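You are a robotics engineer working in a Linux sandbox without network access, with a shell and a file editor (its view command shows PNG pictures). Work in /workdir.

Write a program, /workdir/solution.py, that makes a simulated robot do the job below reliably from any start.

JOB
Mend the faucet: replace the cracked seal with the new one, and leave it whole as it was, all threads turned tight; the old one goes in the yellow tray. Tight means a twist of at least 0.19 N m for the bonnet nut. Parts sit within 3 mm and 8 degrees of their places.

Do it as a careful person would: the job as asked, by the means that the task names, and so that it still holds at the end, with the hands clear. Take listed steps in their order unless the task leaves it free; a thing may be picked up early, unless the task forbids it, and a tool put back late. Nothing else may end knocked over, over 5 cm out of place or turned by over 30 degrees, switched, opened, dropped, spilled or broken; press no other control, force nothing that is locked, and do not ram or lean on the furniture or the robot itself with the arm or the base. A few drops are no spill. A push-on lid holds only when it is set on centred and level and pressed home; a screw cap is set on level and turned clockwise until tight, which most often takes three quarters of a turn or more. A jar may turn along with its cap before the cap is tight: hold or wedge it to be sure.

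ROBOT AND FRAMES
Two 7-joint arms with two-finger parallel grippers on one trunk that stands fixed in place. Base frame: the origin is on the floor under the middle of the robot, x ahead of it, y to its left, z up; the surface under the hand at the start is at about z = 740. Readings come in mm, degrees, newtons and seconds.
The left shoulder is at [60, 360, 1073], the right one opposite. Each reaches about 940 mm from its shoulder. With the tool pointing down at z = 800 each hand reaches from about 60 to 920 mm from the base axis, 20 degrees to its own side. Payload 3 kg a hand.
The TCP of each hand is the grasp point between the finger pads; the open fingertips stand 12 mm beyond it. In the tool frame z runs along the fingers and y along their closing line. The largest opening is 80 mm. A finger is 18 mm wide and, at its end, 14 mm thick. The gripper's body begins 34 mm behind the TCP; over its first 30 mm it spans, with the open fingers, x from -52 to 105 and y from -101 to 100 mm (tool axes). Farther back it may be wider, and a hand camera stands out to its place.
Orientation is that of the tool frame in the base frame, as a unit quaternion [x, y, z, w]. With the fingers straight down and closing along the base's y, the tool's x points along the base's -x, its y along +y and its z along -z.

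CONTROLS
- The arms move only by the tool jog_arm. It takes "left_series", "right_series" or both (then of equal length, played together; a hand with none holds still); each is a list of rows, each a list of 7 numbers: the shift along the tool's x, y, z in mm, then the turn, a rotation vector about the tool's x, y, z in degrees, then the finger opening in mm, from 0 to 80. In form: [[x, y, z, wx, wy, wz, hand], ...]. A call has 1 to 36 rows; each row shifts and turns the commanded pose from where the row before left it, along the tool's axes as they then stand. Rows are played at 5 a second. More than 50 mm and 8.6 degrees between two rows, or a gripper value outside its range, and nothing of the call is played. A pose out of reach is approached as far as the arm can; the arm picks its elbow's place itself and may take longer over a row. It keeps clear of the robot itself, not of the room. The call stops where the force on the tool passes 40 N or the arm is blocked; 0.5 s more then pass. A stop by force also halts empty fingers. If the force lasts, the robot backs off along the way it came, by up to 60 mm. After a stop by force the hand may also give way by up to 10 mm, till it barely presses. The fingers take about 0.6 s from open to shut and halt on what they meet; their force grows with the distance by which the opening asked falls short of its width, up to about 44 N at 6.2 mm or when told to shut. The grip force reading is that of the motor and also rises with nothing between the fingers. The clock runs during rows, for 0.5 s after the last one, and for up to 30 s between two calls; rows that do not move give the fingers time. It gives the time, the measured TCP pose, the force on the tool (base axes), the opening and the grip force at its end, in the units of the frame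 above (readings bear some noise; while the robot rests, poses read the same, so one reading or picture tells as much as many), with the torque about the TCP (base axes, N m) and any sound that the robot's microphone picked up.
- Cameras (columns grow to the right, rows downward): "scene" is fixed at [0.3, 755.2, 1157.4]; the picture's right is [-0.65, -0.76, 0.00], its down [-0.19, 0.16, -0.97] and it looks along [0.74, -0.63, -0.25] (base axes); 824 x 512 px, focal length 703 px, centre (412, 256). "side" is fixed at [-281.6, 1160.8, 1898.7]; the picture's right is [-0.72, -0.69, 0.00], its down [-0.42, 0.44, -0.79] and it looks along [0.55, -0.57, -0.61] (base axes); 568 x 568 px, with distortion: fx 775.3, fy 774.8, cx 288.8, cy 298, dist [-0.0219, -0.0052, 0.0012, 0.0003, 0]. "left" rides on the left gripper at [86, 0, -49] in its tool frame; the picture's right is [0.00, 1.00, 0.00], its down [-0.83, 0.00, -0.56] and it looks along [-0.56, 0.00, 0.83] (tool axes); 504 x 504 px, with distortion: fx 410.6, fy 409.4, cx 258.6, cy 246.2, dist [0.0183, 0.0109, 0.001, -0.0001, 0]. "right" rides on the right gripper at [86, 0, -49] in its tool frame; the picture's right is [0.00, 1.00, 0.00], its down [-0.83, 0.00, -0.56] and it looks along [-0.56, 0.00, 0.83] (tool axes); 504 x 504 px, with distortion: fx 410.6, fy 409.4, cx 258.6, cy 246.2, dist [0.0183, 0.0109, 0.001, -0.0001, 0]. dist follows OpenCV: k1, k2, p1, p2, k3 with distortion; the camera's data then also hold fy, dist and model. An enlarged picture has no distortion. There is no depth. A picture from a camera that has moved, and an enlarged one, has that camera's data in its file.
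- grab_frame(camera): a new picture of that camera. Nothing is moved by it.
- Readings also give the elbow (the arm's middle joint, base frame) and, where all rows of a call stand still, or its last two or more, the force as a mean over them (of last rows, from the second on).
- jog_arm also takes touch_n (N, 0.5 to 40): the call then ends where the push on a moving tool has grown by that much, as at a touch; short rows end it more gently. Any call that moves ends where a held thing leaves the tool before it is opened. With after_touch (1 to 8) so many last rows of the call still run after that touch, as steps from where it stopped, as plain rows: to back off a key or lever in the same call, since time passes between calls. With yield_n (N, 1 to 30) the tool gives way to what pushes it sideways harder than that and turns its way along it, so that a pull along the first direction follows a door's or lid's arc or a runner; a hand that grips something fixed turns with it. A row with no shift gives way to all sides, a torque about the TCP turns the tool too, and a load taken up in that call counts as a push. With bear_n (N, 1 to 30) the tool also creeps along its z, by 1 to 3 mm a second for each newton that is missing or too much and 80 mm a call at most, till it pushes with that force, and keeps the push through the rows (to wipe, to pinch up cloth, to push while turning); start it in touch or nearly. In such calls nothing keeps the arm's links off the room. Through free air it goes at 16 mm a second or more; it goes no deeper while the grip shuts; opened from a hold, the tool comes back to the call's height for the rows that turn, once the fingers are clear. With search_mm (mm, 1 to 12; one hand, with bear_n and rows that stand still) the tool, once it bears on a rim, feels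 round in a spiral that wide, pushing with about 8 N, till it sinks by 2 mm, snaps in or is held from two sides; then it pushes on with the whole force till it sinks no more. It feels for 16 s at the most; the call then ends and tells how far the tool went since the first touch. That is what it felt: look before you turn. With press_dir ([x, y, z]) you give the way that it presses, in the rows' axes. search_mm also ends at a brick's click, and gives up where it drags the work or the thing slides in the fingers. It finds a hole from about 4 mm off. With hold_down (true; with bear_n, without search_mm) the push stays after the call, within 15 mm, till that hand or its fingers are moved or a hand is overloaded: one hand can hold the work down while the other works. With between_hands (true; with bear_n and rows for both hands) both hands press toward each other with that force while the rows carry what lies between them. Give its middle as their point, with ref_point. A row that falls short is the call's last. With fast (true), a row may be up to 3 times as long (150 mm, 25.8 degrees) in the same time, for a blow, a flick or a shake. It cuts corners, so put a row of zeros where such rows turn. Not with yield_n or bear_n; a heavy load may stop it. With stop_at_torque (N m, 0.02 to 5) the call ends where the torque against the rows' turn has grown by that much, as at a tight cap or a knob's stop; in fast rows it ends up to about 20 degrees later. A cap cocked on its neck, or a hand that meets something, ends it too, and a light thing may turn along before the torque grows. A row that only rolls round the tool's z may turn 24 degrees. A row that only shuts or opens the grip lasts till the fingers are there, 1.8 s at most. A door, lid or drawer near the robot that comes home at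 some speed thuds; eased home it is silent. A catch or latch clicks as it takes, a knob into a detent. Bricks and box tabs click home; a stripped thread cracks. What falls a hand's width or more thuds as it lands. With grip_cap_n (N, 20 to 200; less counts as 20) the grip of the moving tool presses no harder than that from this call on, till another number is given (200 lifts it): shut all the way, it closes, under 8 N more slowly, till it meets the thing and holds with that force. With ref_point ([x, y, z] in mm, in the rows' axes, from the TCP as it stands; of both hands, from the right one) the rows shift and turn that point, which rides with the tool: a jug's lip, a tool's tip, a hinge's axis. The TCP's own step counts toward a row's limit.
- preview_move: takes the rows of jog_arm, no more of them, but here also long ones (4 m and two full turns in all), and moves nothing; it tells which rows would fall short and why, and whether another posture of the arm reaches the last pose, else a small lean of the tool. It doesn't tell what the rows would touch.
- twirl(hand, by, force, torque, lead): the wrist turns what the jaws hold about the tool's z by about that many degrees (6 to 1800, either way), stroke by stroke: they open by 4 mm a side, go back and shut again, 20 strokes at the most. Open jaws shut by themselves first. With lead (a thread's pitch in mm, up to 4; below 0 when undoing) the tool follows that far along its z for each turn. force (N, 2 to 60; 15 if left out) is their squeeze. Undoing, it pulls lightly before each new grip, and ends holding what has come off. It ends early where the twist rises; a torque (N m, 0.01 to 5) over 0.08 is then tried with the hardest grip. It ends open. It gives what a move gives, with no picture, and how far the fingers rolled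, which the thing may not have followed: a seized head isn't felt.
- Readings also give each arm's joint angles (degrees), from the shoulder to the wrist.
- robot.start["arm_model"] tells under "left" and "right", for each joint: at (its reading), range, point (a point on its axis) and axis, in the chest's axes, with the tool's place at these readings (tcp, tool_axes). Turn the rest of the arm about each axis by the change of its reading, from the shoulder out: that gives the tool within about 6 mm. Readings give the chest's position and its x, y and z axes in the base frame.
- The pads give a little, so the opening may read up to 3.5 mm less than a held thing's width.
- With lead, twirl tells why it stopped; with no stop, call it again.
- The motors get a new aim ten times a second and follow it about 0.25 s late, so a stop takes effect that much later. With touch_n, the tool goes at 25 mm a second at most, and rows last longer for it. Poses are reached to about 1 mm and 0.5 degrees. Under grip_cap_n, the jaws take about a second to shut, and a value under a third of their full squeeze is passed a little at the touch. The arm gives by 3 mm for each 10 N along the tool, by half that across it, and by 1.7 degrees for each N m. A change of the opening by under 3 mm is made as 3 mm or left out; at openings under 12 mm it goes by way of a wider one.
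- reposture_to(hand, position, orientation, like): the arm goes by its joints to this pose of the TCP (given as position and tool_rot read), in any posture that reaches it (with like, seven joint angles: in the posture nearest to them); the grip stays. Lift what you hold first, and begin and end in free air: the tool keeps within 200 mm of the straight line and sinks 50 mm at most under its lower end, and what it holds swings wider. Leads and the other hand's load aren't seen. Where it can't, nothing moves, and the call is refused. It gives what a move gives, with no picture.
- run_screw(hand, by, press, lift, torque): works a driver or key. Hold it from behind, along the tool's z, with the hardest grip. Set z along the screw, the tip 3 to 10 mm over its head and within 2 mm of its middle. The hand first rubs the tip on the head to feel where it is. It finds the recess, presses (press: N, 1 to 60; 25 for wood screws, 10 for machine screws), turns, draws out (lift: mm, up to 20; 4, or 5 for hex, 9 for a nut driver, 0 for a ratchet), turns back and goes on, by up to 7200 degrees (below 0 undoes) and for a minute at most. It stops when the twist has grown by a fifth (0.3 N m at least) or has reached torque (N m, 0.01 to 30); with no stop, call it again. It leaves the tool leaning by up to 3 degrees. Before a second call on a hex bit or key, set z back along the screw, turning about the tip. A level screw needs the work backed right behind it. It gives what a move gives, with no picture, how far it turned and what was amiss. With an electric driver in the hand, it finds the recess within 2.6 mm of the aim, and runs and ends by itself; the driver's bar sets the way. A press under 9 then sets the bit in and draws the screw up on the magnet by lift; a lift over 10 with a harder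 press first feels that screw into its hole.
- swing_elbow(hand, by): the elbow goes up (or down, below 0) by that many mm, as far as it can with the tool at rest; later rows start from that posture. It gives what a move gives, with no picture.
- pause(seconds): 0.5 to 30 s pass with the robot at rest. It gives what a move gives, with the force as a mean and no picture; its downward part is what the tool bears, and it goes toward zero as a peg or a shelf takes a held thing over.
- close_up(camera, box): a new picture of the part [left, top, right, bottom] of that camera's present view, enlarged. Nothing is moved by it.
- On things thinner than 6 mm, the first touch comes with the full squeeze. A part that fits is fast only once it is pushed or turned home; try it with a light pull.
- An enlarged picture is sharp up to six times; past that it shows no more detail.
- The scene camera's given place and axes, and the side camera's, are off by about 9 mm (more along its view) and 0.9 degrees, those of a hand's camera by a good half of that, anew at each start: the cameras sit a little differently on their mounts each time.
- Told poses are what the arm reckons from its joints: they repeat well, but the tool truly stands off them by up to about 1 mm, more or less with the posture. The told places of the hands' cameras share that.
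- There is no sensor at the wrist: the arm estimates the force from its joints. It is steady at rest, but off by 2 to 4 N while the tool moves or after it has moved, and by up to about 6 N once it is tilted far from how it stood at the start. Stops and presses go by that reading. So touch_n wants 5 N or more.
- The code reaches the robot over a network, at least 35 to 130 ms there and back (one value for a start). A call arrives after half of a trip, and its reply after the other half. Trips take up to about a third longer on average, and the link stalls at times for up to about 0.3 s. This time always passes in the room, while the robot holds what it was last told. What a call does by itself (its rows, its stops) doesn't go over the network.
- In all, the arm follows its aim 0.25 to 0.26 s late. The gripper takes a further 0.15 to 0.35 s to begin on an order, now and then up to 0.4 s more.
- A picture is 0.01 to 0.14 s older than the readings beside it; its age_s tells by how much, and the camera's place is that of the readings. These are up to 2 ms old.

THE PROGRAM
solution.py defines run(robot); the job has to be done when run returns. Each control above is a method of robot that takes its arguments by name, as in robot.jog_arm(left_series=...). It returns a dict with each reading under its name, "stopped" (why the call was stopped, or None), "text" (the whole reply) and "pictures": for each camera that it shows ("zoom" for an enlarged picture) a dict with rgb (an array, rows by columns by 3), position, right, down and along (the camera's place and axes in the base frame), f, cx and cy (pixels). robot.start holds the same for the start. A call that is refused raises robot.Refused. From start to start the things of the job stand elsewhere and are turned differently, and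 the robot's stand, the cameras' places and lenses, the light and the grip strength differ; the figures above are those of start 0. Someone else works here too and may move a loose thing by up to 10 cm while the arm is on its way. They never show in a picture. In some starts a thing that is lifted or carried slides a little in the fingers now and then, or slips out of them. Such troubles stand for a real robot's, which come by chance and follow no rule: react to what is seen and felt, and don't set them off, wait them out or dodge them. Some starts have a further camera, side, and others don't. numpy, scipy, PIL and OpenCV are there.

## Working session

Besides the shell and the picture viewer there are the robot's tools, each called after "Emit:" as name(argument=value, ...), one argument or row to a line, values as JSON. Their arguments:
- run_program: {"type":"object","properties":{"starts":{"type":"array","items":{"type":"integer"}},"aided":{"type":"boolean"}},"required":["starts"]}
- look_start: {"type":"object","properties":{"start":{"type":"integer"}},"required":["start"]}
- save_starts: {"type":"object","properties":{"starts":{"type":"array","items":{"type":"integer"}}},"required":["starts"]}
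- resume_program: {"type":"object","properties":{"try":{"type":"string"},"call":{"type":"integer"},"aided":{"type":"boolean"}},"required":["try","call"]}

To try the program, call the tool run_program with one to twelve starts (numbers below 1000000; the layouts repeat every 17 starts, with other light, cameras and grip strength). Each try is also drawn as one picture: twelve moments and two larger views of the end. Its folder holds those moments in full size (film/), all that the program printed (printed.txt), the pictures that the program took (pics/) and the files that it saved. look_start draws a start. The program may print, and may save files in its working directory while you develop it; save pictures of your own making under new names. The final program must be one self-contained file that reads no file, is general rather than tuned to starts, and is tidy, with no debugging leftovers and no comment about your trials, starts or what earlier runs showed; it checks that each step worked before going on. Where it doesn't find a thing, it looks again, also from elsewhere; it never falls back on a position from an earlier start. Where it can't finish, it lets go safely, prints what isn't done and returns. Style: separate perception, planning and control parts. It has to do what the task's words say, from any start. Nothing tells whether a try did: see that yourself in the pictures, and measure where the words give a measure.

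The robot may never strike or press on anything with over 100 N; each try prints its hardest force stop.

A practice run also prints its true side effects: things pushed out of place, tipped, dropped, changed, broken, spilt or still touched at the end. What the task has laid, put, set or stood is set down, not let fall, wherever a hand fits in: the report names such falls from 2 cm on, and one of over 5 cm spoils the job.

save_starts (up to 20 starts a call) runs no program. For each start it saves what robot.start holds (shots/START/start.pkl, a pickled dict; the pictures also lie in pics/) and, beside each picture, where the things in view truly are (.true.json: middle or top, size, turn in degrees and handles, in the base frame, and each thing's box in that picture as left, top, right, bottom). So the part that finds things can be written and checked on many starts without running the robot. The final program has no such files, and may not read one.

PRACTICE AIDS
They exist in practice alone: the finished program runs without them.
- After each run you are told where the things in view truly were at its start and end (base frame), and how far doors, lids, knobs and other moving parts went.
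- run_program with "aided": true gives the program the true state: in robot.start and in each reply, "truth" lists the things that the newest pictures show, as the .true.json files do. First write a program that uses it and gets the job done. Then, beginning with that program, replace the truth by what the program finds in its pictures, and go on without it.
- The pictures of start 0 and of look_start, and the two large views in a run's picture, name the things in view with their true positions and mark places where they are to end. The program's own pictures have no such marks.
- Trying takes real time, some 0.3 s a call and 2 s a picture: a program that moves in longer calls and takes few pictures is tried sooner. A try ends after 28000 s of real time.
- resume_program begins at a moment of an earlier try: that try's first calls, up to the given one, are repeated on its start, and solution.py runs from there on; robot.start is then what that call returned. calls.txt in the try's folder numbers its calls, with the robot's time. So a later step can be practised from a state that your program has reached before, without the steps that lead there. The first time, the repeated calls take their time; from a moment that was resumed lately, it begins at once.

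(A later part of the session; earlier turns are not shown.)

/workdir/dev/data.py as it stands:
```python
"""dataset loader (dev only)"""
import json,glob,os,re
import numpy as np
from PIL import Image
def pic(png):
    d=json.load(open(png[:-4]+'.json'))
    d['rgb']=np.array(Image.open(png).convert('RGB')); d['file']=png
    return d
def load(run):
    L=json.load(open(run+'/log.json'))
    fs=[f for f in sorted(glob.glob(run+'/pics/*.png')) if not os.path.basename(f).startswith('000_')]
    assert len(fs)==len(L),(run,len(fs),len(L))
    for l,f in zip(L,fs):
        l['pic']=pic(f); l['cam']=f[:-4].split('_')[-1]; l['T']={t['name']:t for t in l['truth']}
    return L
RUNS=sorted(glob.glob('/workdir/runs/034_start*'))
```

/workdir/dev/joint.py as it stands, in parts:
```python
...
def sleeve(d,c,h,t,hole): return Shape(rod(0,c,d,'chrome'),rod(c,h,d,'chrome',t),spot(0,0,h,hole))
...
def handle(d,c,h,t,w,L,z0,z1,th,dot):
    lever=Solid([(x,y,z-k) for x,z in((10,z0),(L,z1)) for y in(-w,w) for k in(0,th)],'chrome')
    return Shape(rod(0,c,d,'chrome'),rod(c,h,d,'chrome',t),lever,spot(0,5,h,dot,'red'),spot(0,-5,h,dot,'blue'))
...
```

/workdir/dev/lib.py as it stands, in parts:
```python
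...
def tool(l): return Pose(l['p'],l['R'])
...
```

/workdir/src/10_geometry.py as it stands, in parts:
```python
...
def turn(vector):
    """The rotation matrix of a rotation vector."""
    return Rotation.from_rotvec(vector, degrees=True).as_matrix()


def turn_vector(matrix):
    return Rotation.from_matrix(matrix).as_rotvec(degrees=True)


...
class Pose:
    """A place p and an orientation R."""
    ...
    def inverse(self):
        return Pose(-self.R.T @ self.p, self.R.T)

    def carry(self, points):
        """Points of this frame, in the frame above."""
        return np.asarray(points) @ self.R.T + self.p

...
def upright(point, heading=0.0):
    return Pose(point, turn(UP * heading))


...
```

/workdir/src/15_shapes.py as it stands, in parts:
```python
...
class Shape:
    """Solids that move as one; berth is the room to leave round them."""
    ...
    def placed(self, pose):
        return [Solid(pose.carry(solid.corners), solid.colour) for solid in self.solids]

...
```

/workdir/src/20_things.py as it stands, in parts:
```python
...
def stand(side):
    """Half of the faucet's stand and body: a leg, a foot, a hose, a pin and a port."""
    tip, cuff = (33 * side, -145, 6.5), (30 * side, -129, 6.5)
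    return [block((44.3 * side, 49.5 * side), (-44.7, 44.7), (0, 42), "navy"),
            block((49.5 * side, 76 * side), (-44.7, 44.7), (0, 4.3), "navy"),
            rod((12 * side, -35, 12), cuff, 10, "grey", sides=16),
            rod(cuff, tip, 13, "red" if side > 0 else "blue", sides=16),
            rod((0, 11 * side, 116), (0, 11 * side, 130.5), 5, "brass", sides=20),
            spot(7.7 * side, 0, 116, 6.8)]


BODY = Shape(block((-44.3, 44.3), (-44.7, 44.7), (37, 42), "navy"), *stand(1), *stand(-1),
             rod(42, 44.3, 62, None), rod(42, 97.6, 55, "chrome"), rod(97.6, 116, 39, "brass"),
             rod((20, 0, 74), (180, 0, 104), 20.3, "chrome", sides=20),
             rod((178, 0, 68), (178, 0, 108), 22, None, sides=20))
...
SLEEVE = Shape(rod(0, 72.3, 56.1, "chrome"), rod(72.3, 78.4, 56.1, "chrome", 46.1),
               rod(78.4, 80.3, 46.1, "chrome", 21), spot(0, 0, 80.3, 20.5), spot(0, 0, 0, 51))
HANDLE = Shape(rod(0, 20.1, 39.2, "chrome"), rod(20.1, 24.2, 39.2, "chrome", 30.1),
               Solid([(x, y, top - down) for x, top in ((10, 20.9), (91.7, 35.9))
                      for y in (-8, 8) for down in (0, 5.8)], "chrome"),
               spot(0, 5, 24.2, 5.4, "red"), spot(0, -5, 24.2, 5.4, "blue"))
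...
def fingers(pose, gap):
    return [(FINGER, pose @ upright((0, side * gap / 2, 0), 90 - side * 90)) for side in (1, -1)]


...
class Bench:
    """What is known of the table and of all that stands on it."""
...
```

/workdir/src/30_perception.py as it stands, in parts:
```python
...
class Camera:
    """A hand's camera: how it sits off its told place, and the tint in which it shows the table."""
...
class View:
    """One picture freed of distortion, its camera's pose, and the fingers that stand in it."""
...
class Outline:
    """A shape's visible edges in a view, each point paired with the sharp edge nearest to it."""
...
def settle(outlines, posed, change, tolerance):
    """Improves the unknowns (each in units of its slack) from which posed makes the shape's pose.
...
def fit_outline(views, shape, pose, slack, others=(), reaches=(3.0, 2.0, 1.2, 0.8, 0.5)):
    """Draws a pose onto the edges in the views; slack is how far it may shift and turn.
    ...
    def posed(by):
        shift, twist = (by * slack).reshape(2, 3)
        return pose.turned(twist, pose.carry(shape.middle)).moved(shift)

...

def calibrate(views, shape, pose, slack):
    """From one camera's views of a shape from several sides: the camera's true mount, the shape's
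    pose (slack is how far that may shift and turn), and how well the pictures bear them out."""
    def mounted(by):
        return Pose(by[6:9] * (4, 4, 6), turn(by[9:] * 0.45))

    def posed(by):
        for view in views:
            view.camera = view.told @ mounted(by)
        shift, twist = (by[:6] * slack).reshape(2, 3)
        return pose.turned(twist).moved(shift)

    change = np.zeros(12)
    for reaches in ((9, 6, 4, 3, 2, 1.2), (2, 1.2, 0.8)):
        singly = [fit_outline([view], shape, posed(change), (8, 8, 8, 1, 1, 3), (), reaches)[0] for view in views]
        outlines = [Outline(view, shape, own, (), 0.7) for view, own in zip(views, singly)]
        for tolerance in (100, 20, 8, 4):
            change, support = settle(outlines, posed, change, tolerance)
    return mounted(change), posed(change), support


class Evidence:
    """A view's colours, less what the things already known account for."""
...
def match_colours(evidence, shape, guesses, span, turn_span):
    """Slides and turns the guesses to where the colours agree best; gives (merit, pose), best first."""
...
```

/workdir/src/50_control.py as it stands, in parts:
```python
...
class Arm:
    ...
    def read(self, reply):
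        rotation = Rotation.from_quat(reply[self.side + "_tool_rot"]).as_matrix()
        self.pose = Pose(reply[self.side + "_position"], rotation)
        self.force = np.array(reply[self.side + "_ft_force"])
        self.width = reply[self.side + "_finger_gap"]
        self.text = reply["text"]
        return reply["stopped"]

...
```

View /workdir/v/a.png

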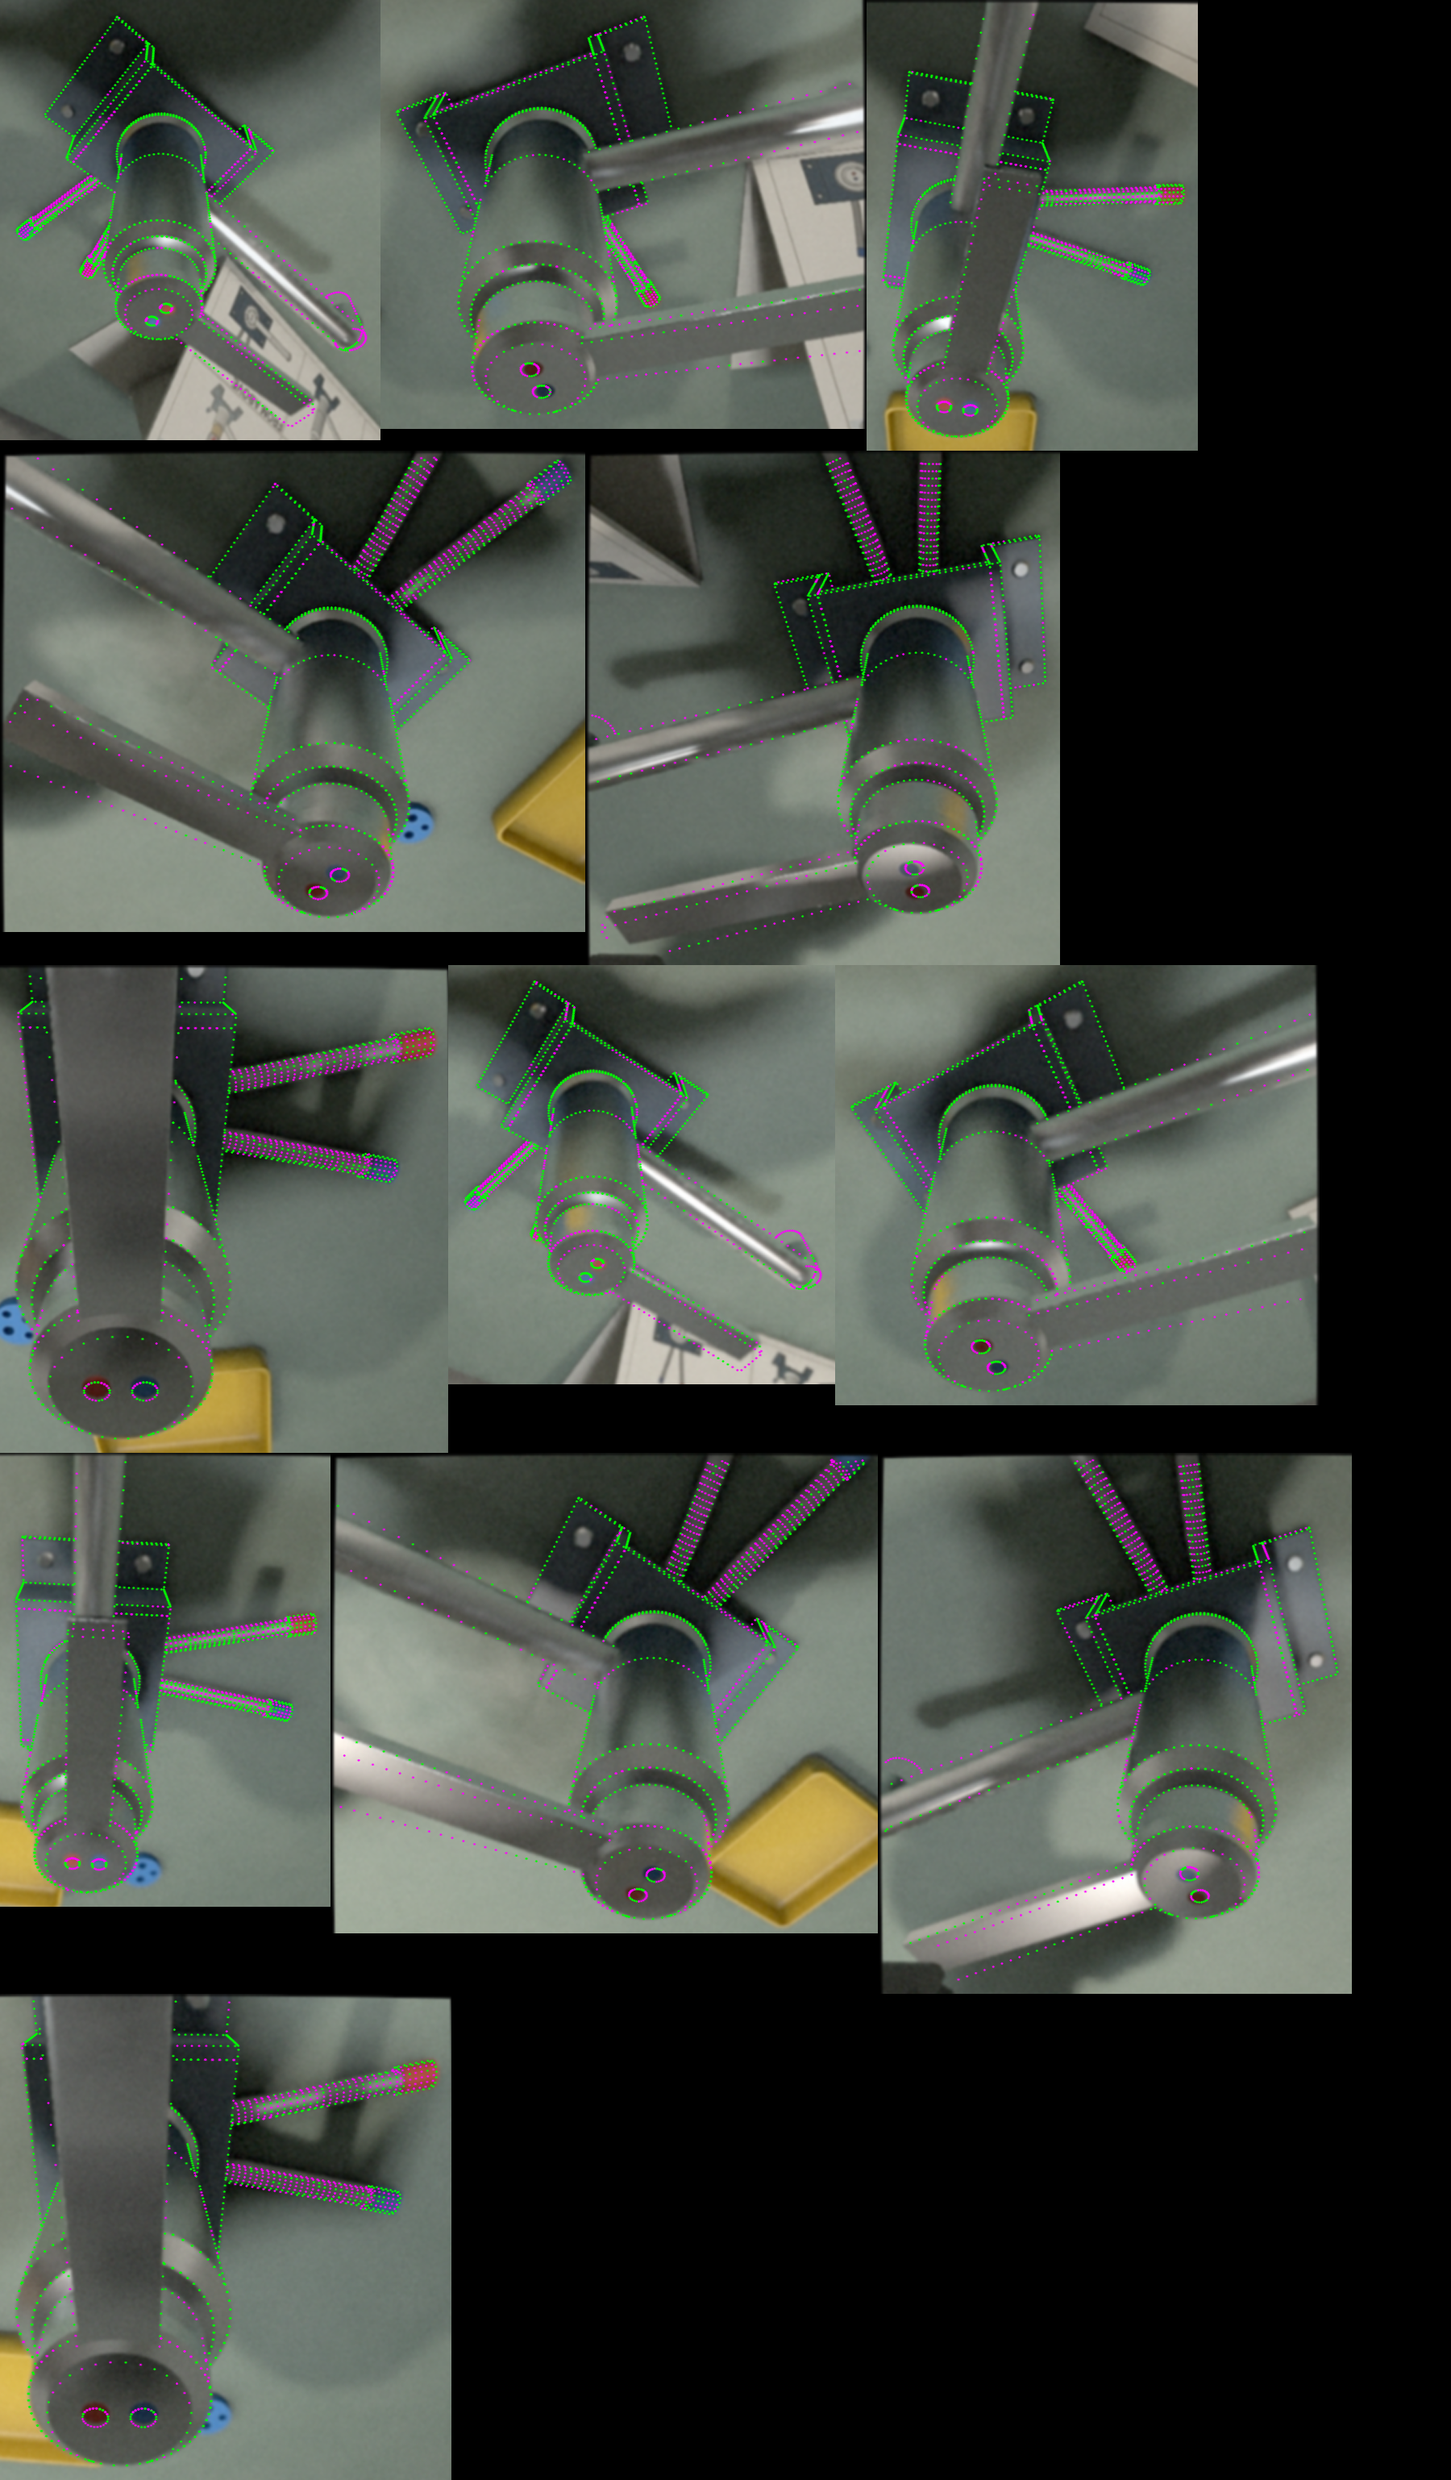

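```bash
cd /workdir; sed -i 's/sides=16/sides=20/g' src/20_things.py; python3 - <<'E'
s=open('/workdir/src/30_perception.py').read()
s=s.replace("def calibrate(views, shape, pose, slack):","def calibrate(views, shape, pose, slack, others):")
s=s.replace('''        singly = [fit_outline([view], shape, posed(change), (8, 8, 8, 1, 1, 3), (), reaches)[0] for view in views]
        outlines = [Outline(view, shape, own, (), 0.7) for view, own in zip(views, singly)]
''','''        singly = [fit_outline([view], shape, posed(change), (8, 8, 8, 1, 1, 3), others, reaches) for view in views]
        outlines = [Outline(view, shape, own, others, 0.7) for view, (own, _) in zip(views, singly)]
''')
open('/workdir/src/30_perception.py','w').write(s)
E
cd dev; cat > t_cal.py <<'E'
from lib import *
def one(r):
    B=Bench(); L=load(r); T={}
    for l in L: T.update(l['T'])
    C=dict(left=Camera(),right=Camera())
    vs=[View(l['pic'],C[l['cam']],fingers(tool(l),l['gap'])) for l in L]
    F=np.array([*T['trim sleeve']['centre'][:2],740.])
    W=Shape(*BODY.solids,*SLEEVE.placed(B.sleeve.seat))
    sv=[v for v,l in zip(vs,L) if l['tag']=='survey']
    p,s=fit_outline(sv,W,upright(F,90),(8,8,.01,.01,.01,5),(),(8,6,4,3,2,1))
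    out=r[-7:]; M={}
    for cam,slack in (('left',(10,10,.01,.01,.01,3)),('right',[.01]*6)):
        t0=time.time()
        cv=[v for v,l in zip(vs,L) if l['cam']==cam and l['tag'] in ('cal','survey')]
        m,q,s=calibrate(cv,W,p,slack,[(HANDLE,p@B.handle.seat)]); M[cam]=np.r_[m.p,turn_vector(m.R)]
        out+=f' | {cam} n{len(cv)} m{M[cam].round(1)} s{s:.2f}'
        if cam=='left':
            p=q; out+=f' F{(q.p-F).round(1)} {q.heading-90:.1f}'
            v=vs[-1]; v.camera=v.told@m; h,s=fit_outline([v],W,q,(5,5,.3,.2,.2,3),[(HANDLE,p@B.handle.seat)]); out+=f' hover{(h.p-q.p).round(1)}'
            h,s=fit_outline(cv[2:]+[v],HANDLE,q@B.handle.seat@Pose(R=turn((0,3,0))),(3,3,3,3,3,3),[(W,q)]); h=q.inverse()@h; hs=f' H{h.p.round(1)} {turn_vector(h.R).round(1)} {s:.2f}'
    print(out+hs,flush=True); return r,M
from multiprocessing import Pool
cv2.setNumThreads(1)
with Pool(2) as P: R=P.map(one,sorted(glob.glob('/workdir/runs/036_*')))
pickle.dump(dict(R),open('/workdir/dev/mounts36.pkl','wb'))
E
python3 t_cal.py; cat joint.py | head -60
```

```text
start18 | left n7 m[  2.1  -2.7 -10.2  -0.   -0.1   0.2] s0.60 F[ 0.3 -0.3 -0. ] 0.0 hover[ 0.2  0.  -0. ] | right n4 m[-4.6 -3.4  1.6 -1.1  0.1  0.3] s0.54 H[ -0.4  -0.1 180.4] [-0.1  4.2 -0.1] 0.73
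start21 | left n7 m[ 0.1  1.8 -6.6  0.   0.2  0.2] s0.57 F[ 0.5  0.8 -0. ] -0.2 hover[ 0.3  0.1 -0.5] | right n4 m[ 2.2 -1.1 -0.3 -0.3  0.6 -0.2] s0.51 H[ -0.3   0.  180.1] [-0.3  4.   0.2] 0.71
_start2 | left n7 m[ 0.7  0.2  8.1 -0.5  0.3  0.3] s0.46 F[-0.7 -2.8  0. ] -0.5 hover[ 0.7  2.2 -0.1] | right n2 m[ 5.3 -2.5  9.8 -0.5  0.3  0.5] s0.63 H[  1.    0.6 180.4] [-0.1  4.2 -1.1] 0.47
start24 | left n7 m[-1.4 -0.8 -2.5 -0.2 -0.   0.2] s0.61 F[-0.3  0.6 -0. ] -0.1 hover[-0.1  0.6  0. ] | right n4 m[-1.9 -0.6 -1.6 -0.1  0.5 -0. ] s0.52 H[ -0.3   0.  180.4] [ 0.1  4.  -0.2] 0.75
start28 | left n7 m[-0.9  0.3  6.7 -0.1 -0.1  0.1] s0.58 F[ 0.1 -0.5  0. ] -0.0 hover[ 0.1 -0.1  0.3] | right n2 m[ 4.9 -5.4 -1.5 -0.4  0.7 -0.8] s0.64 H[ -0.4  -0.  180.6] [0.2 4.2 0. ] 0.72
start25 | left n7 m[ 0.   1.2  1.6 -0.1  0.4 -0.4] s0.56 F[-0.5  0.1  0. ] 0.0 hover[-0.1 -0.3 -0.1] | right n4 m[ 2.2 -4.1 -9.4 -0.6 -0.5 -0.2] s0.60 H[ -0.4  -0.1 180.4] [-0.1  4.1 -0.1] 0.72
start26 | left n7 m[ 0.  -6.4 11.7  0.1 -0.2 -0.1] s0.58 F[ 0.8  0.3 -0. ] -0.2 hover[ 0.4  0.1 -0.4] | right n4 m[ 0.9 -1.2  1.6 -0.3  0.3 -0.3] s0.58 H[ -0.2  -0.2 180.2] [-0.3  4.1  0. ] 0.71
start29 | left n7 m[2.4 0.7 9.4 0.2 0.1 0.1] s0.40 F[-0.8 -2.6  0. ] -0.1 hover[-0.8  2.4 -0.3] | right n4 m[ 2.4 -1.6  4.5  0.   0.7  0. ] s0.45 H[  0.1   0.4 180.4] [ 0.1  4.5 -0.1] 0.34
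start30 | left n7 m[ 1.8  1.3  1.1  0.1  0.5 -0.7] s0.56 F[0.7 0.1 0. ] 0.0 hover[-0.  -0.4 -0.2] | right n4 m[-2.4 -0.3 -3.7 -0.4  0.5  0.1] s0.56 H[ -0.3  -0.  180.3] [-0.2  4.   0. ] 0.73
start32 | left n7 m[-2.5 -1.7  3.9  0.  -0.3 -0.4] s0.59 F[-0.3 -0.1 -0. ] -0.2 hover[ 0.1 -0.1 -0.1] | right n4 m[-2.2 -0.4 -4.5 -0.2  0.4 -0.2] s0.53 H[ -0.5  -0.1 180.4] [-0.1  4.  -0.1] 0.74
start31 | left n7 m[-3.1 -2.3 -1.7 -0.4  0.1  0.4] s0.57 F[-0.1 -0.8 -0. ] -0.2 hover[0.4 0.2 0. ] | right n4 m[ 1.   0.6  2.  -0.2 -0.4 -0.6] s0.52 H[ -0.3   0.1 180.5] [-0.2  4.2  0.1] 0.75
start33 | left n7 m[-1.2  2.2  5.1 -0.2 -0.1  0.3] s0.59 F[ 0.6 -0.8  0. ] -0.1 hover[-0.5  0.7 -0.3] | right n4 m[-2.3 -1.   1.2  0.1 -0.2  0.5] s0.51 H[ -0.4  -0.1 180.2] [-0.3  4.  -0. ] 0.71
from dims import *
from scipy.spatial import cKDTree
def seal(d,h,pin,pd,port,qd): return Shape(rod(0,h,d,'blue'),*[spot(0,s*pin,h,pd) for s in(1,-1)],*[spot(s*port,0,h,qd) for s in(1,-1)])
def sleeve(d,c,h,t,hole): return Shape(rod(0,c,d,'chrome'),rod(c,h,d,'chrome',t),spot(0,0,h,hole))
def nut(d,c,h,t,hole): return Shape(rod(0,c,d,'brass',sides=12),rod(c,h,d,'brass',t,sides=12),spot(0,0,h,hole,sides=12))
def cart(d,band,body,neck,nd,top,s,rd,r1,rh): return Shape(rod(0,band,d,None),rod(band,body,d,'grey'),rod(body,neck,nd,'grey'),block((-s/2,s/2),(-s/2,s/2),(neck,top),'brass'),rod(body,r1,rd,'red'),spot(0,0,r1,rh))
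def handle(d,c,h,t,w,L,z0,z1,th,dot):
    lever=Solid([(x,y,z-k) for x,z in((10,z0),(L,z1)) for y in(-w,w) for k in(0,th)],'chrome')
    return Shape(rod(0,c,d,'chrome'),rod(c,h,d,'chrome',t),lever,spot(0,5,h,dot,'red'),spot(0,-5,h,dot,'blue'))
def base(fx,fy,fz,tx,tz,wall,ed,ez,bd,bz,hx,hy,hz,sz0,sz1,sl,sd,od,oz,pin,pd,pz,port,qd):
    S=[block((-tx,tx),(-fy,fy),(tz-5,tz),'navy'),rod(tz,ez,ed,'chrome'),rod(ez,bz,bd,'chrome'),rod((20,0,sz0),(sl,0,sz1),sd,'chrome'),rod(bz,oz,od,'brass')]
    for s in(1,-1):
        S+=[block((s*wall,s*tx),(-fy,fy),(0,tz-5),'navy'),block((s*tx,s*fx),(-fy,fy),(0,fz),'navy'),rod((s*(hx-3),hy+16,hz),(s*hx,hy,hz),13,'red' if s>0 else 'blue'),
            rod((0,s*pin,oz),(0,s*pin,pz),pd,'brass',sides=20),spot(s*port,0,oz,qd)]
    return Shape(*S)
X={seal:dict(d=34,h=9,pin=11,pd=5.8,port=8.6,qd=7.6),sleeve:dict(d=56,c=74,h=80.5,t=46.2,hole=20.4),nut:dict(d=48.8,c=63.5,h=64.8,t=47,hole=23.5),
 cart:dict(d=35,band=8,body=31.5,neck=41.5,nd=21.3,top=69,s=8.8,rd=34.6,r1=40,rh=22.7),handle:dict(d=39.5,c=20.5,h=24.8,t=30.2,w=8,L=92,z0=22.3,z1=35.5,th=6,dot=5.4),
 base:dict(fx=75,fy=45,fz=5,tx=48.5,tz=45,wall=42.5,ed=62,ez=48.3,bd=55,bz=98,hx=32,hy=-144,hz=9,sz0=74,sz1=102,sl=175,sd=20.4,od=38,oz=116,pin=11,pd=4.8,pz=131,port=8.6,qd=7)}
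if os.path.exists('/workdir/dev/dims.json'):
    J=json.load(open('/workdir/dev/dims.json'))
    for f in X: X[f]=J[f.__name__]
FIXED={'sl'}
G=[]
def add(f,r,ls,pose,slack=FLAT,others=lambda S:[]):
    if ls: G.append(dict(f=f,r=r,views=[mk(l,r) for l in ls],p0=pose,pose=pose,slack=slack,others=others))
for r in RUNS:
    F=axis(r); at=lambda z,F=F:upright([*F,z],90); HP=Pose([*F,921],turn([0,0,90])@turn([0,4,0]))
    cal=[l for l in DATA[r][1:10] if l['cam']=='left' and (l['T'].get('faucet handle') or {}).get('tilt',4)==4]
    add(handle,r,cal[1:],HP,(2,2,.7,.5,.5,3))
    add(sleeve,r,cal[2:],at(838),(2,2,.3,.1,.1,1),lambda S,HP=HP:[(S[handle],HP)])
    add(base,r,cal,at(740),(2,2,.3,.1,.1,.3),lambda S,HP=HP,at=at:[(S[handle],HP),(S[sleeve],at(838))])
    add(base,r,tag(r,'hover cracked seal')+tag(r,'fitted new seal'),at(740),(2,2,.3,.1,.1,.3),lambda S,at=at:[(S[seal],at(856))])
    for l in tag(r,'held new seal'): add(base,r,[l],at(740),(2,2,.3,.1,.1,.3),lambda S,at=at,l=l:[(Shape(rod(-1,10,36,None)),at(l['p'][2]-13.5))])
    for f,name,tags in ((seal,'new seal',[['hover new seal'],['fitted new seal']]),(seal,'cracked seal',[['hover cracked seal'],['parked cracked seal']]),(sleeve,'trim sleeve',[['hover trim sleeve'],['parked trim sleeve']]),(nut,'bonnet nut',[['hover bonnet nut'],['parked bonnet nut']]),(cart,'faucet cartridge',[['hover faucet cartridge'],['parked faucet cartridge']])):
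        for ts in tags:
            for l in tag(r,ts[0])[:1]:
                t=l['T'].get(name)
                if not t or t['tilt']>1: continue
                z=t['foot_top_z'][0]
                add(f,r,[l],upright([*t['centre'][:2],z],t['yaw']+180),FLAT,(lambda S,at=at:[(S[cart],at(865))]) if z>800 and f in(nut,sleeve) else (lambda S,at=at:[(S[base],at(740))]) if z>800 else lambda S:[])
    for l in tag(r,'parked faucet handle'):
        t=l['T']['faucet handle']; add(handle,r,[l],upright([t['centre'][0],t['centre'][1]-36,740],90))
names=[(f,k) for f in X for k in X[f] if k not in FIXED]; n=len(names)+6*len(RUNS)
for reach in (2,1.2,.8,.5,.5,.5):
    S={f:f(**X[f]) for f in X}
    alt={(f,k):f(**{**X[f],k:X[f][k]+0.01}) for f,k in names}; trees={k:cKDTree(a.marks[:,0]) for k,a in alt.items()}
    H=np.zeros((n,n)); g=np.zeros(n); sup={}
    for Q in G:
        f,r=Q['f'],Q['r']; oth=Q['others'](S)
        for v in Q['views']: v.camera=v.told@mount(r)
        pose,s=fit_outline(Q['views'],S[f],Q['p0'],Q['slack'],oth,reaches=(2,1.2,reach)); Q['pose']=pose; sup.setdefault(f.__name__,[]).append(s)
        idx=[i for i,(ff,k) in enumerate(names) if ff is f]; ri=len(names)+6*RUNS.index(r); Js=[];ms=[];ws=[]
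        for v in Q['views']:
            o=Outline(v,S[f],pose,oth,reach)
            if not len(o.points): continue
            m=o.misses(pose); P=o.points.copy(); cols=[]
            for i in idx:
                o.points=alt[names[i]].marks[trees[names[i]].query(P)[1],0]; d=(o.misses(pose)-m)/0.01; d[np.linalg.norm(o.points-P,axis=1)>0.05]=0; cols.append(d)
            o.points=P
            for k in range(6):
```

```bash
cd /workdir/dev; cat > t_cal2.py <<'E'
from lib import *
for r in sys.argv[1:]:
    B=Bench(); L=load(r); T={}
    for l in L: T.update(l['T'])
    C=dict(left=Camera(),right=Camera())
    vs=[View(l['pic'],C[l['cam']],fingers(tool(l),l['gap'])) for l in L]
    F=np.array([*T['trim sleeve']['centre'][:2],740.])
    W=Shape(*BODY.solids,*SLEEVE.placed(B.sleeve.seat))
    sv=[v for v,l in zip(vs,L) if l['tag']=='survey']
    p,s=fit_outline(sv,W,upright(F,90),(8,8,.01,.01,.01,5),(),(8,6,4,3,2,1)); print(r,p.p-F)
    cv=[v for v,l in zip(vs,L) if l['cam']=='left' and l['tag'] in ('cal','survey','hover')]
    O=[(HANDLE,p@B.handle.seat)]
    for v in cv:
        out=''
        for slack,re in (((8,8,8,1,1,3),(9,6,4,3,2,1.2)),((8,8,8,.3,.3,1),(9,6,4,3,2,1.2)),((8,8,8,.3,.3,1),(12,9,9,6,6,4,4,3,2,1.2))):
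            h,s=fit_outline([v],W,p,slack,O,re); out+=f' | {(h.carry((0,0,100))-F-(0,0,100)).round(1)} {turn_vector(h.R@p.R.T).round(1)} {s:.2f}'
        ev=Evidence(v,O); m,h=match_colours([ev],W,[p],20,0)[0]; out+=f' || {(h.p-F).round(1)}'
        h,s=fit_outline([v],W,h,(8,8,8,.3,.3,1),[(HANDLE,h@B.handle.seat)],(6,4,3,2,1.2)); out+=f' {(h.carry((0,0,100))-F-(0,0,100)).round(1)} {s:.2f}'
        print(out)
E
python3 t_cal2.py ../runs/036_start{2,29,26}
```

```text
../runs/036_start2 [-2.63 -5.59  0.  ]
 | [-6.9 -5.   8. ] [-0.2  0.7 -0.2] 0.56 | [-6.9 -5.   8.1] [-0.2  0.6 -0.1] 0.56 | [-7.5 -4.6  9.1] [-0.3  0.5 -0.1] 0.57 || [-3.  -6.5  0. ] [-6.4 -5.4  7.3] 0.57
 | [-7.9 -6.8  5.3] [-0.5  0.5 -0. ] 0.62 | [-8.2 -6.9  5.9] [-0.4  0.4 -0. ] 0.61 | [-8.4 -7.   6.4] [-0.4  0.4 -0. ] 0.61 || [-3.5 -6.4  0. ] [-7.8 -6.8  5.1] 0.62
 | [-3.8 -9.8  5.8] [-0.6  0.2 -0.1] 0.58 | [-3.9 -9.8  6. ] [-0.6  0.2 -0.1] 0.58 | [-3.9 -9.8  5.9] [-0.6  0.2 -0.1] 0.58 || [-2.2 -0.3  0. ] [-2.3 -2.   0. ] 0.38
 | [-8.3 -2.   6.9] [-0.1  0.5  0.2] 0.63 | [-8.3 -2.   7. ] [-0.1  0.5  0.2] 0.63 | [-7.3 -1.3  9.7] [-0.2  2.2  1.1] 0.44 || [-6.8 -5.2  0. ] [-8.3 -2.   7. ] 0.63
 | [-2.5 -1.9  5.8] [1.2 1.  2.4] 0.39 | [-2.4 -1.6  3.9] [0.3 0.7 2.6] 0.39 | [-4.3  4.5  7.5] [0.9 0.4 0.7] 0.54 || [-9.2  4.2  0. ] [-4.4  5.2  5.9] 0.66
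 | [-2.3 -3.6 -3.9] [ 1.9 -3.4 -1.7] 0.33 | [-0.5 -0.9  3. ] [ 1.  -1.8 -2. ] 0.31 | [ 3.9  5.4 10.7] [ 1.3 -1.5  0.6] 0.47 || [1.  3.7 0. ] [3.9 5.4 5.9] 0.63
 | [-2.3 -0.6 -3.9] [-0.9 -3.7  0.4] 0.36 | [-0.1 -0.3  1.4] [-0.6 -1.6  0.1] 0.36 | [ 7.3  0.3 10.6] [-0.4 -2.4  0.8] 0.44 || [6.3 2.1 0. ] [8.1 0.2 6.7] 0.61
 | [-4.1 -2.5  6.3] [ 0.1 -1.1 -0. ] 0.32 | [-4.1 -2.4  6.8] [ 0.1 -0.9 -0. ] 0.32 | [-3.6  3.5  5.4] [ 1.9 -0.7  0.5] 0.49 || [-1.4  9.5  0. ] [-2.1 10.8  5.9] 0.38
../runs/036_start29 [ 1.3 -6.8  0. ]
 | [ 0.2 -6.8  7.6] [-0.2  0.3  1.8] 0.49 | [-0.1 -6.7  7.7] [-0.1  0.1  1.8] 0.49 | [-0.9 -6.9  8.2] [-0.1  0.   1. ] 0.51 || [  4.2 -13.3   0. ] [  0.3 -10.7   4.7] 0.49
 | [-1.9 -6.2  7.4] [-0.2 -0.1 -0.8] 0.59 | [-1.8 -6.2  7.3] [-0.2 -0.1 -0.8] 0.59 | [-2.  -6.2 12.3] [-0.3  1.3 -0.5] 0.49 || [ 3.3 -8.4  0. ] [-1.6 -6.3  6.9] 0.59
 | [-0.9 -7.4  6.1] [-0.2 -0.1 -0.8] 0.54 | [-0.9 -7.5  6.2] [-0.2 -0.1 -0.8] 0.53 | [-0.9 -7.5  6.3] [-0.2 -0.1 -0.8] 0.54 || [-1.6 -6.8  0. ] [-0.9 -7.5  6.2] 0.54
 | [-5.4 -2.7  8.4] [ 0.1  2.1 -0.3] 0.47 | [-5.7 -2.5  9.1] [-0.   1.9 -0.2] 0.46 | [-5.8 -2.4  9.3] [-0.1  1.9 -0.3] 0.46 || [-3.6 -5.2  0. ] [-7.3 -2.6  8.1] 0.58
 | [-4.5 -2.8  5.5] [1.5 0.6 0.3] 0.38 | [-4.6 -2.4  6.2] [1.2 0.6 0.4] 0.37 | [-5.8  3.4  8.3] [ 0.6  0.2 -0.7] 0.53 || [-2.7  0.1  0. ] [-5.8  4.2  7.1] 0.63
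 | [-0.4 -4.8  3.1] [ 0.3 -1.  -0.6] 0.31 | [ 0.3 -4.6  4.3] [ 0.  -0.6 -0.4] 0.32 | [-1.7  1.5  3. ] [ 0.5 -1.7 -0.4] 0.33 || [-2.4  4.2  0. ] [1.6 6.6 7.6] 0.57
 | [ 0.2  1.2 -5.9] [-2.8 -1.3  0.5] 0.36 | [ 1.5  0.9 -2.3] [-2.2 -0.7  0.1] 0.37 | [6.2 2.7 7.4] [ 0.1 -0.1 -0.3] 0.54 || [4.5 3.9 0. ] [6.3 2.7 7.8] 0.57
 | [ -0.2  -7.5 -11.1] [-0.2 -1.   2.1] 0.30 | [ -0.3  -7.2 -10.5] [-0.2 -0.8  2. ] 0.30 | [-3.7 -6.2 -5.4] [ 2.  -1.8  1.9] 0.28 || [-4.4  4.3  0. ] [-4.9  4.9  7.1] 0.64
../runs/036_start26 [ 3.26 -2.77  0.  ]
 | [ 4.   2.6 12.2] [-1.3 -0.1  0.7] 0.56 | [ 3.   2.8 13.6] [-0.7 -0.1  0.5] 0.56 | [ 3.   2.7 13.7] [-0.6 -0.   0.5] 0.56 || [10.6 -6.4  0. ] [ 2.9  2.3 14.3] 0.56
 | [6.7 0.4 4.8] [-0.6  0.1  0.4] 0.47 | [6.3 0.5 5.8] [-0.4  0.1  0.4] 0.49 | [ 4.8  1.7 10.2] [ 0.1 -0.   0.4] 0.60 || [10.2  5.8  0. ] [ 4.6  1.8 10.8] 0.61
 | [ 0.7 -0.4 11. ] [-1.3  0.1  1.5] 0.45 | [ 0.6 -0.5 11.3] [-1.2  0.   1.4] 0.44 | [ 0.4  1.1 11.7] [-0.1  0.1  0.2] 0.55 || [6.5 4.1 0. ] [ 0.6  1.2 11.3] 0.55
 | [ 0.1  1.4 14.1] [ 0.1 -0.3  0.1] 0.62 | [ 0.1  1.4 14.1] [ 0.1 -0.3  0.1] 0.62 | [ 0.1  1.5 14.1] [ 0.1 -0.3  0.1] 0.62 || [ 6.1 -0.7  0. ] [ 0.1  1.4 14.1] 0.62
 | [ 1.5  1.1 12.7] [-0.1 -0.2  0.4] 0.65 | [ 1.5  1.1 12.7] [-0.1 -0.2  0.4] 0.65 | [ 1.5  1.1 12.7] [-0.1 -0.2  0.3] 0.66 || [ 1.2 -1.9  0. ] [ 1.6  1.1 12.7] 0.66
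 | [ 1.7 -0.1 12.4] [-0.3 -0.2  0.9] 0.57 | [ 1.7 -0.  12.6] [-0.3 -0.2  0.9] 0.57 | [ 1.7 -0.  12.5] [-0.3 -0.2  0.9] 0.57 || [-3.7 -3.2  0. ] [ 1.7 -0.1 12.4] 0.57
 | [ 4.2 -2.3 11.8] [1.  2.9 0.9] 0.42 | [ 3.2 -2.   9.4] [1.  2.2 1. ] 0.41 | [ 1.3 -0.7 13.6] [-0.2  0.1  0.8] 0.56 || [-3.2 -1.2  0. ] [ 1.2 -0.7 13.6] 0.56
 | [ 1.5  1.3 12.7] [-0.  -0.3  0.4] 0.64 | [ 1.5  1.3 12.7] [-0.  -0.3  0.4] 0.64 | [ 1.5  1.3 12.7] [-0.  -0.3  0.4] 0.64 || [0.9 1.  0. ] [1.5 1.7 9.9] 0.50
```

```bash
cd /workdir; python3 - <<'E'
s=open('/workdir/src/30_perception.py').read()
a=s.index("    change = np.zeros(12)"); b=s.index("    return mounted(change), posed(change), support")
s=s[:a]+'''    change, outlines = np.zeros(12), {}
    for reaches in ((9, 6, 4, 3, 2, 1.2), (4, 3, 2, 1.2, 0.8)):
        for view in views:
            own, _ = fit_outline([view], shape, posed(change), (8, 8, 8, 0.3, 0.3, 1), others, reaches)
            outlines[view] = Outline(view, shape, own, others, 0.7)
            for tolerance in (40, 5):
                change, support = settle(list(outlines.values()), posed, change, tolerance)
'''+s[b:]
open('/workdir/src/30_perception.py','w').write(s)
E
cd dev; time python3 t_cal.py
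```

```text
start18 | left n7 m[  2.1  -2.7 -10.2  -0.   -0.1   0.2] s0.60 F[ 0.3 -0.3 -0. ] 0.0 hover[ 0.2  0.  -0. ] | right n4 m[-4.6 -0.9  0.9 -0.8  0.1  0.4] s0.61 H[ -0.4  -0.1 180.4] [-0.1  4.2 -0.1] 0.73
start21 | left n7 m[ 0.1  1.8 -6.6  0.   0.2  0.3] s0.57 F[ 0.5  0.8 -0. ] -0.2 hover[ 0.3  0.1 -0.5] | right n4 m[ 3.  -4.6  0.2 -0.7  0.6 -0.3] s0.47 H[ -0.3   0.  180.1] [-0.3  4.   0.2] 0.71
_start2 | left n7 m[ 2.2  0.4  9.4 -0.5  0.2  0.2] s0.56 F[ 0.2 -1.8  0. ] -0.3 hover[ 0.5  0.1 -0.2] | right n2 m[ 5.3 -1.5 10.3 -0.5  0.4  0.4] s0.64 H[ -0.1   0.1 180.4] [-0.1  4.1  0.2] 0.76
start24 | left n7 m[-1.4 -0.9 -2.5 -0.2 -0.   0.2] s0.60 F[-0.3  0.5 -0. ] -0.1 hover[-0.1  0.6  0. ] | right n4 m[-2.1 -0.8 -1.2 -0.2  0.6 -0.1] s0.50 H[ -0.3   0.  180.3] [ 0.1  4.  -0.2] 0.74
start25 | left n7 m[ 0.   1.2  1.6 -0.1  0.4 -0.4] s0.56 F[-0.5  0.1  0. ] 0.0 hover[-0.  -0.2 -0.1] | right n4 m[ 2.2 -4.3 -9.1 -0.6 -0.4 -0.3] s0.58 H[ -0.4  -0.1 180.4] [-0.1  4.1 -0.1] 0.72
start28 | left n7 m[-0.8  0.3  6.7 -0.1 -0.1  0.1] s0.59 F[ 0.1 -0.5  0. ] -0.0 hover[ 0.1 -0.1  0.4] | right n2 m[ 4.9 -5.4 -1.4 -0.4  0.7 -0.8] s0.64 H[ -0.4  -0.  180.6] [0.2 4.2 0. ] 0.72
start26 | left n7 m[-0.  -6.4 11.7  0.1 -0.1 -0.1] s0.58 F[ 0.8  0.3 -0. ] -0.2 hover[ 0.4  0.1 -0.4] | right n4 m[ 0.9 -1.2  1.6 -0.3  0.3 -0.3] s0.58 H[ -0.2  -0.1 180.2] [-0.3  4.1  0. ] 0.71
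start29 | left n7 m[  3.4 -10.4  12.2  -1.3   0.3   0.4] s0.32 F[ 2.2 -0.3  0. ] -0.8 hover[-1.6  0.7 -0.1] | right n4 m[1.6 0.9 5.  0.1 0.9 0.2] s0.42 H[  0.2  -0.  180.8] [0.3 3.3 0.3] 0.21
start30 | left n7 m[ 1.8  1.3  1.1  0.1  0.5 -0.7] s0.56 F[0.8 0.1 0. ] 0.1 hover[-0.  -0.4 -0.2] | right n4 m[-2.6 -0.5 -3.6 -0.5  0.5  0. ] s0.55 H[ -0.3  -0.  180.2] [-0.2  4.   0. ] 0.73
start32 | left n7 m[-2.5 -1.7  3.8  0.  -0.3 -0.4] s0.59 F[-0.3 -0.  -0. ] -0.2 hover[ 0.1 -0.1 -0.1] | right n4 m[-3.2 -0.5 -4.6 -0.2  0.6 -0.5] s0.52 H[ -0.5  -0.  180.4] [-0.1  4.  -0. ] 0.74
start31 | left n7 m[-3.1 -2.3 -1.7 -0.5  0.1  0.4] s0.57 F[-0.1 -0.8 -0. ] -0.2 hover[0.4 0.2 0. ] | right n4 m[ 0.7  0.6  1.9 -0.2 -0.3 -0.6] s0.52 H[ -0.3   0.1 180.5] [-0.2  4.2  0.2] 0.74
start33 | left n7 m[-1.2  2.2  5.1 -0.2 -0.1  0.3] s0.59 F[ 0.6 -0.8  0. ] -0.1 hover[-0.5  0.7 -0.3] | right n4 m[-2.1 -0.9  1.2  0.2 -0.2  0.6] s0.51 H[ -0.4  -0.1 180.2] [-0.3  4.  -0. ] 0.70
real	1m1.382s
user	1m58.209s
sys	0m2.394s
```

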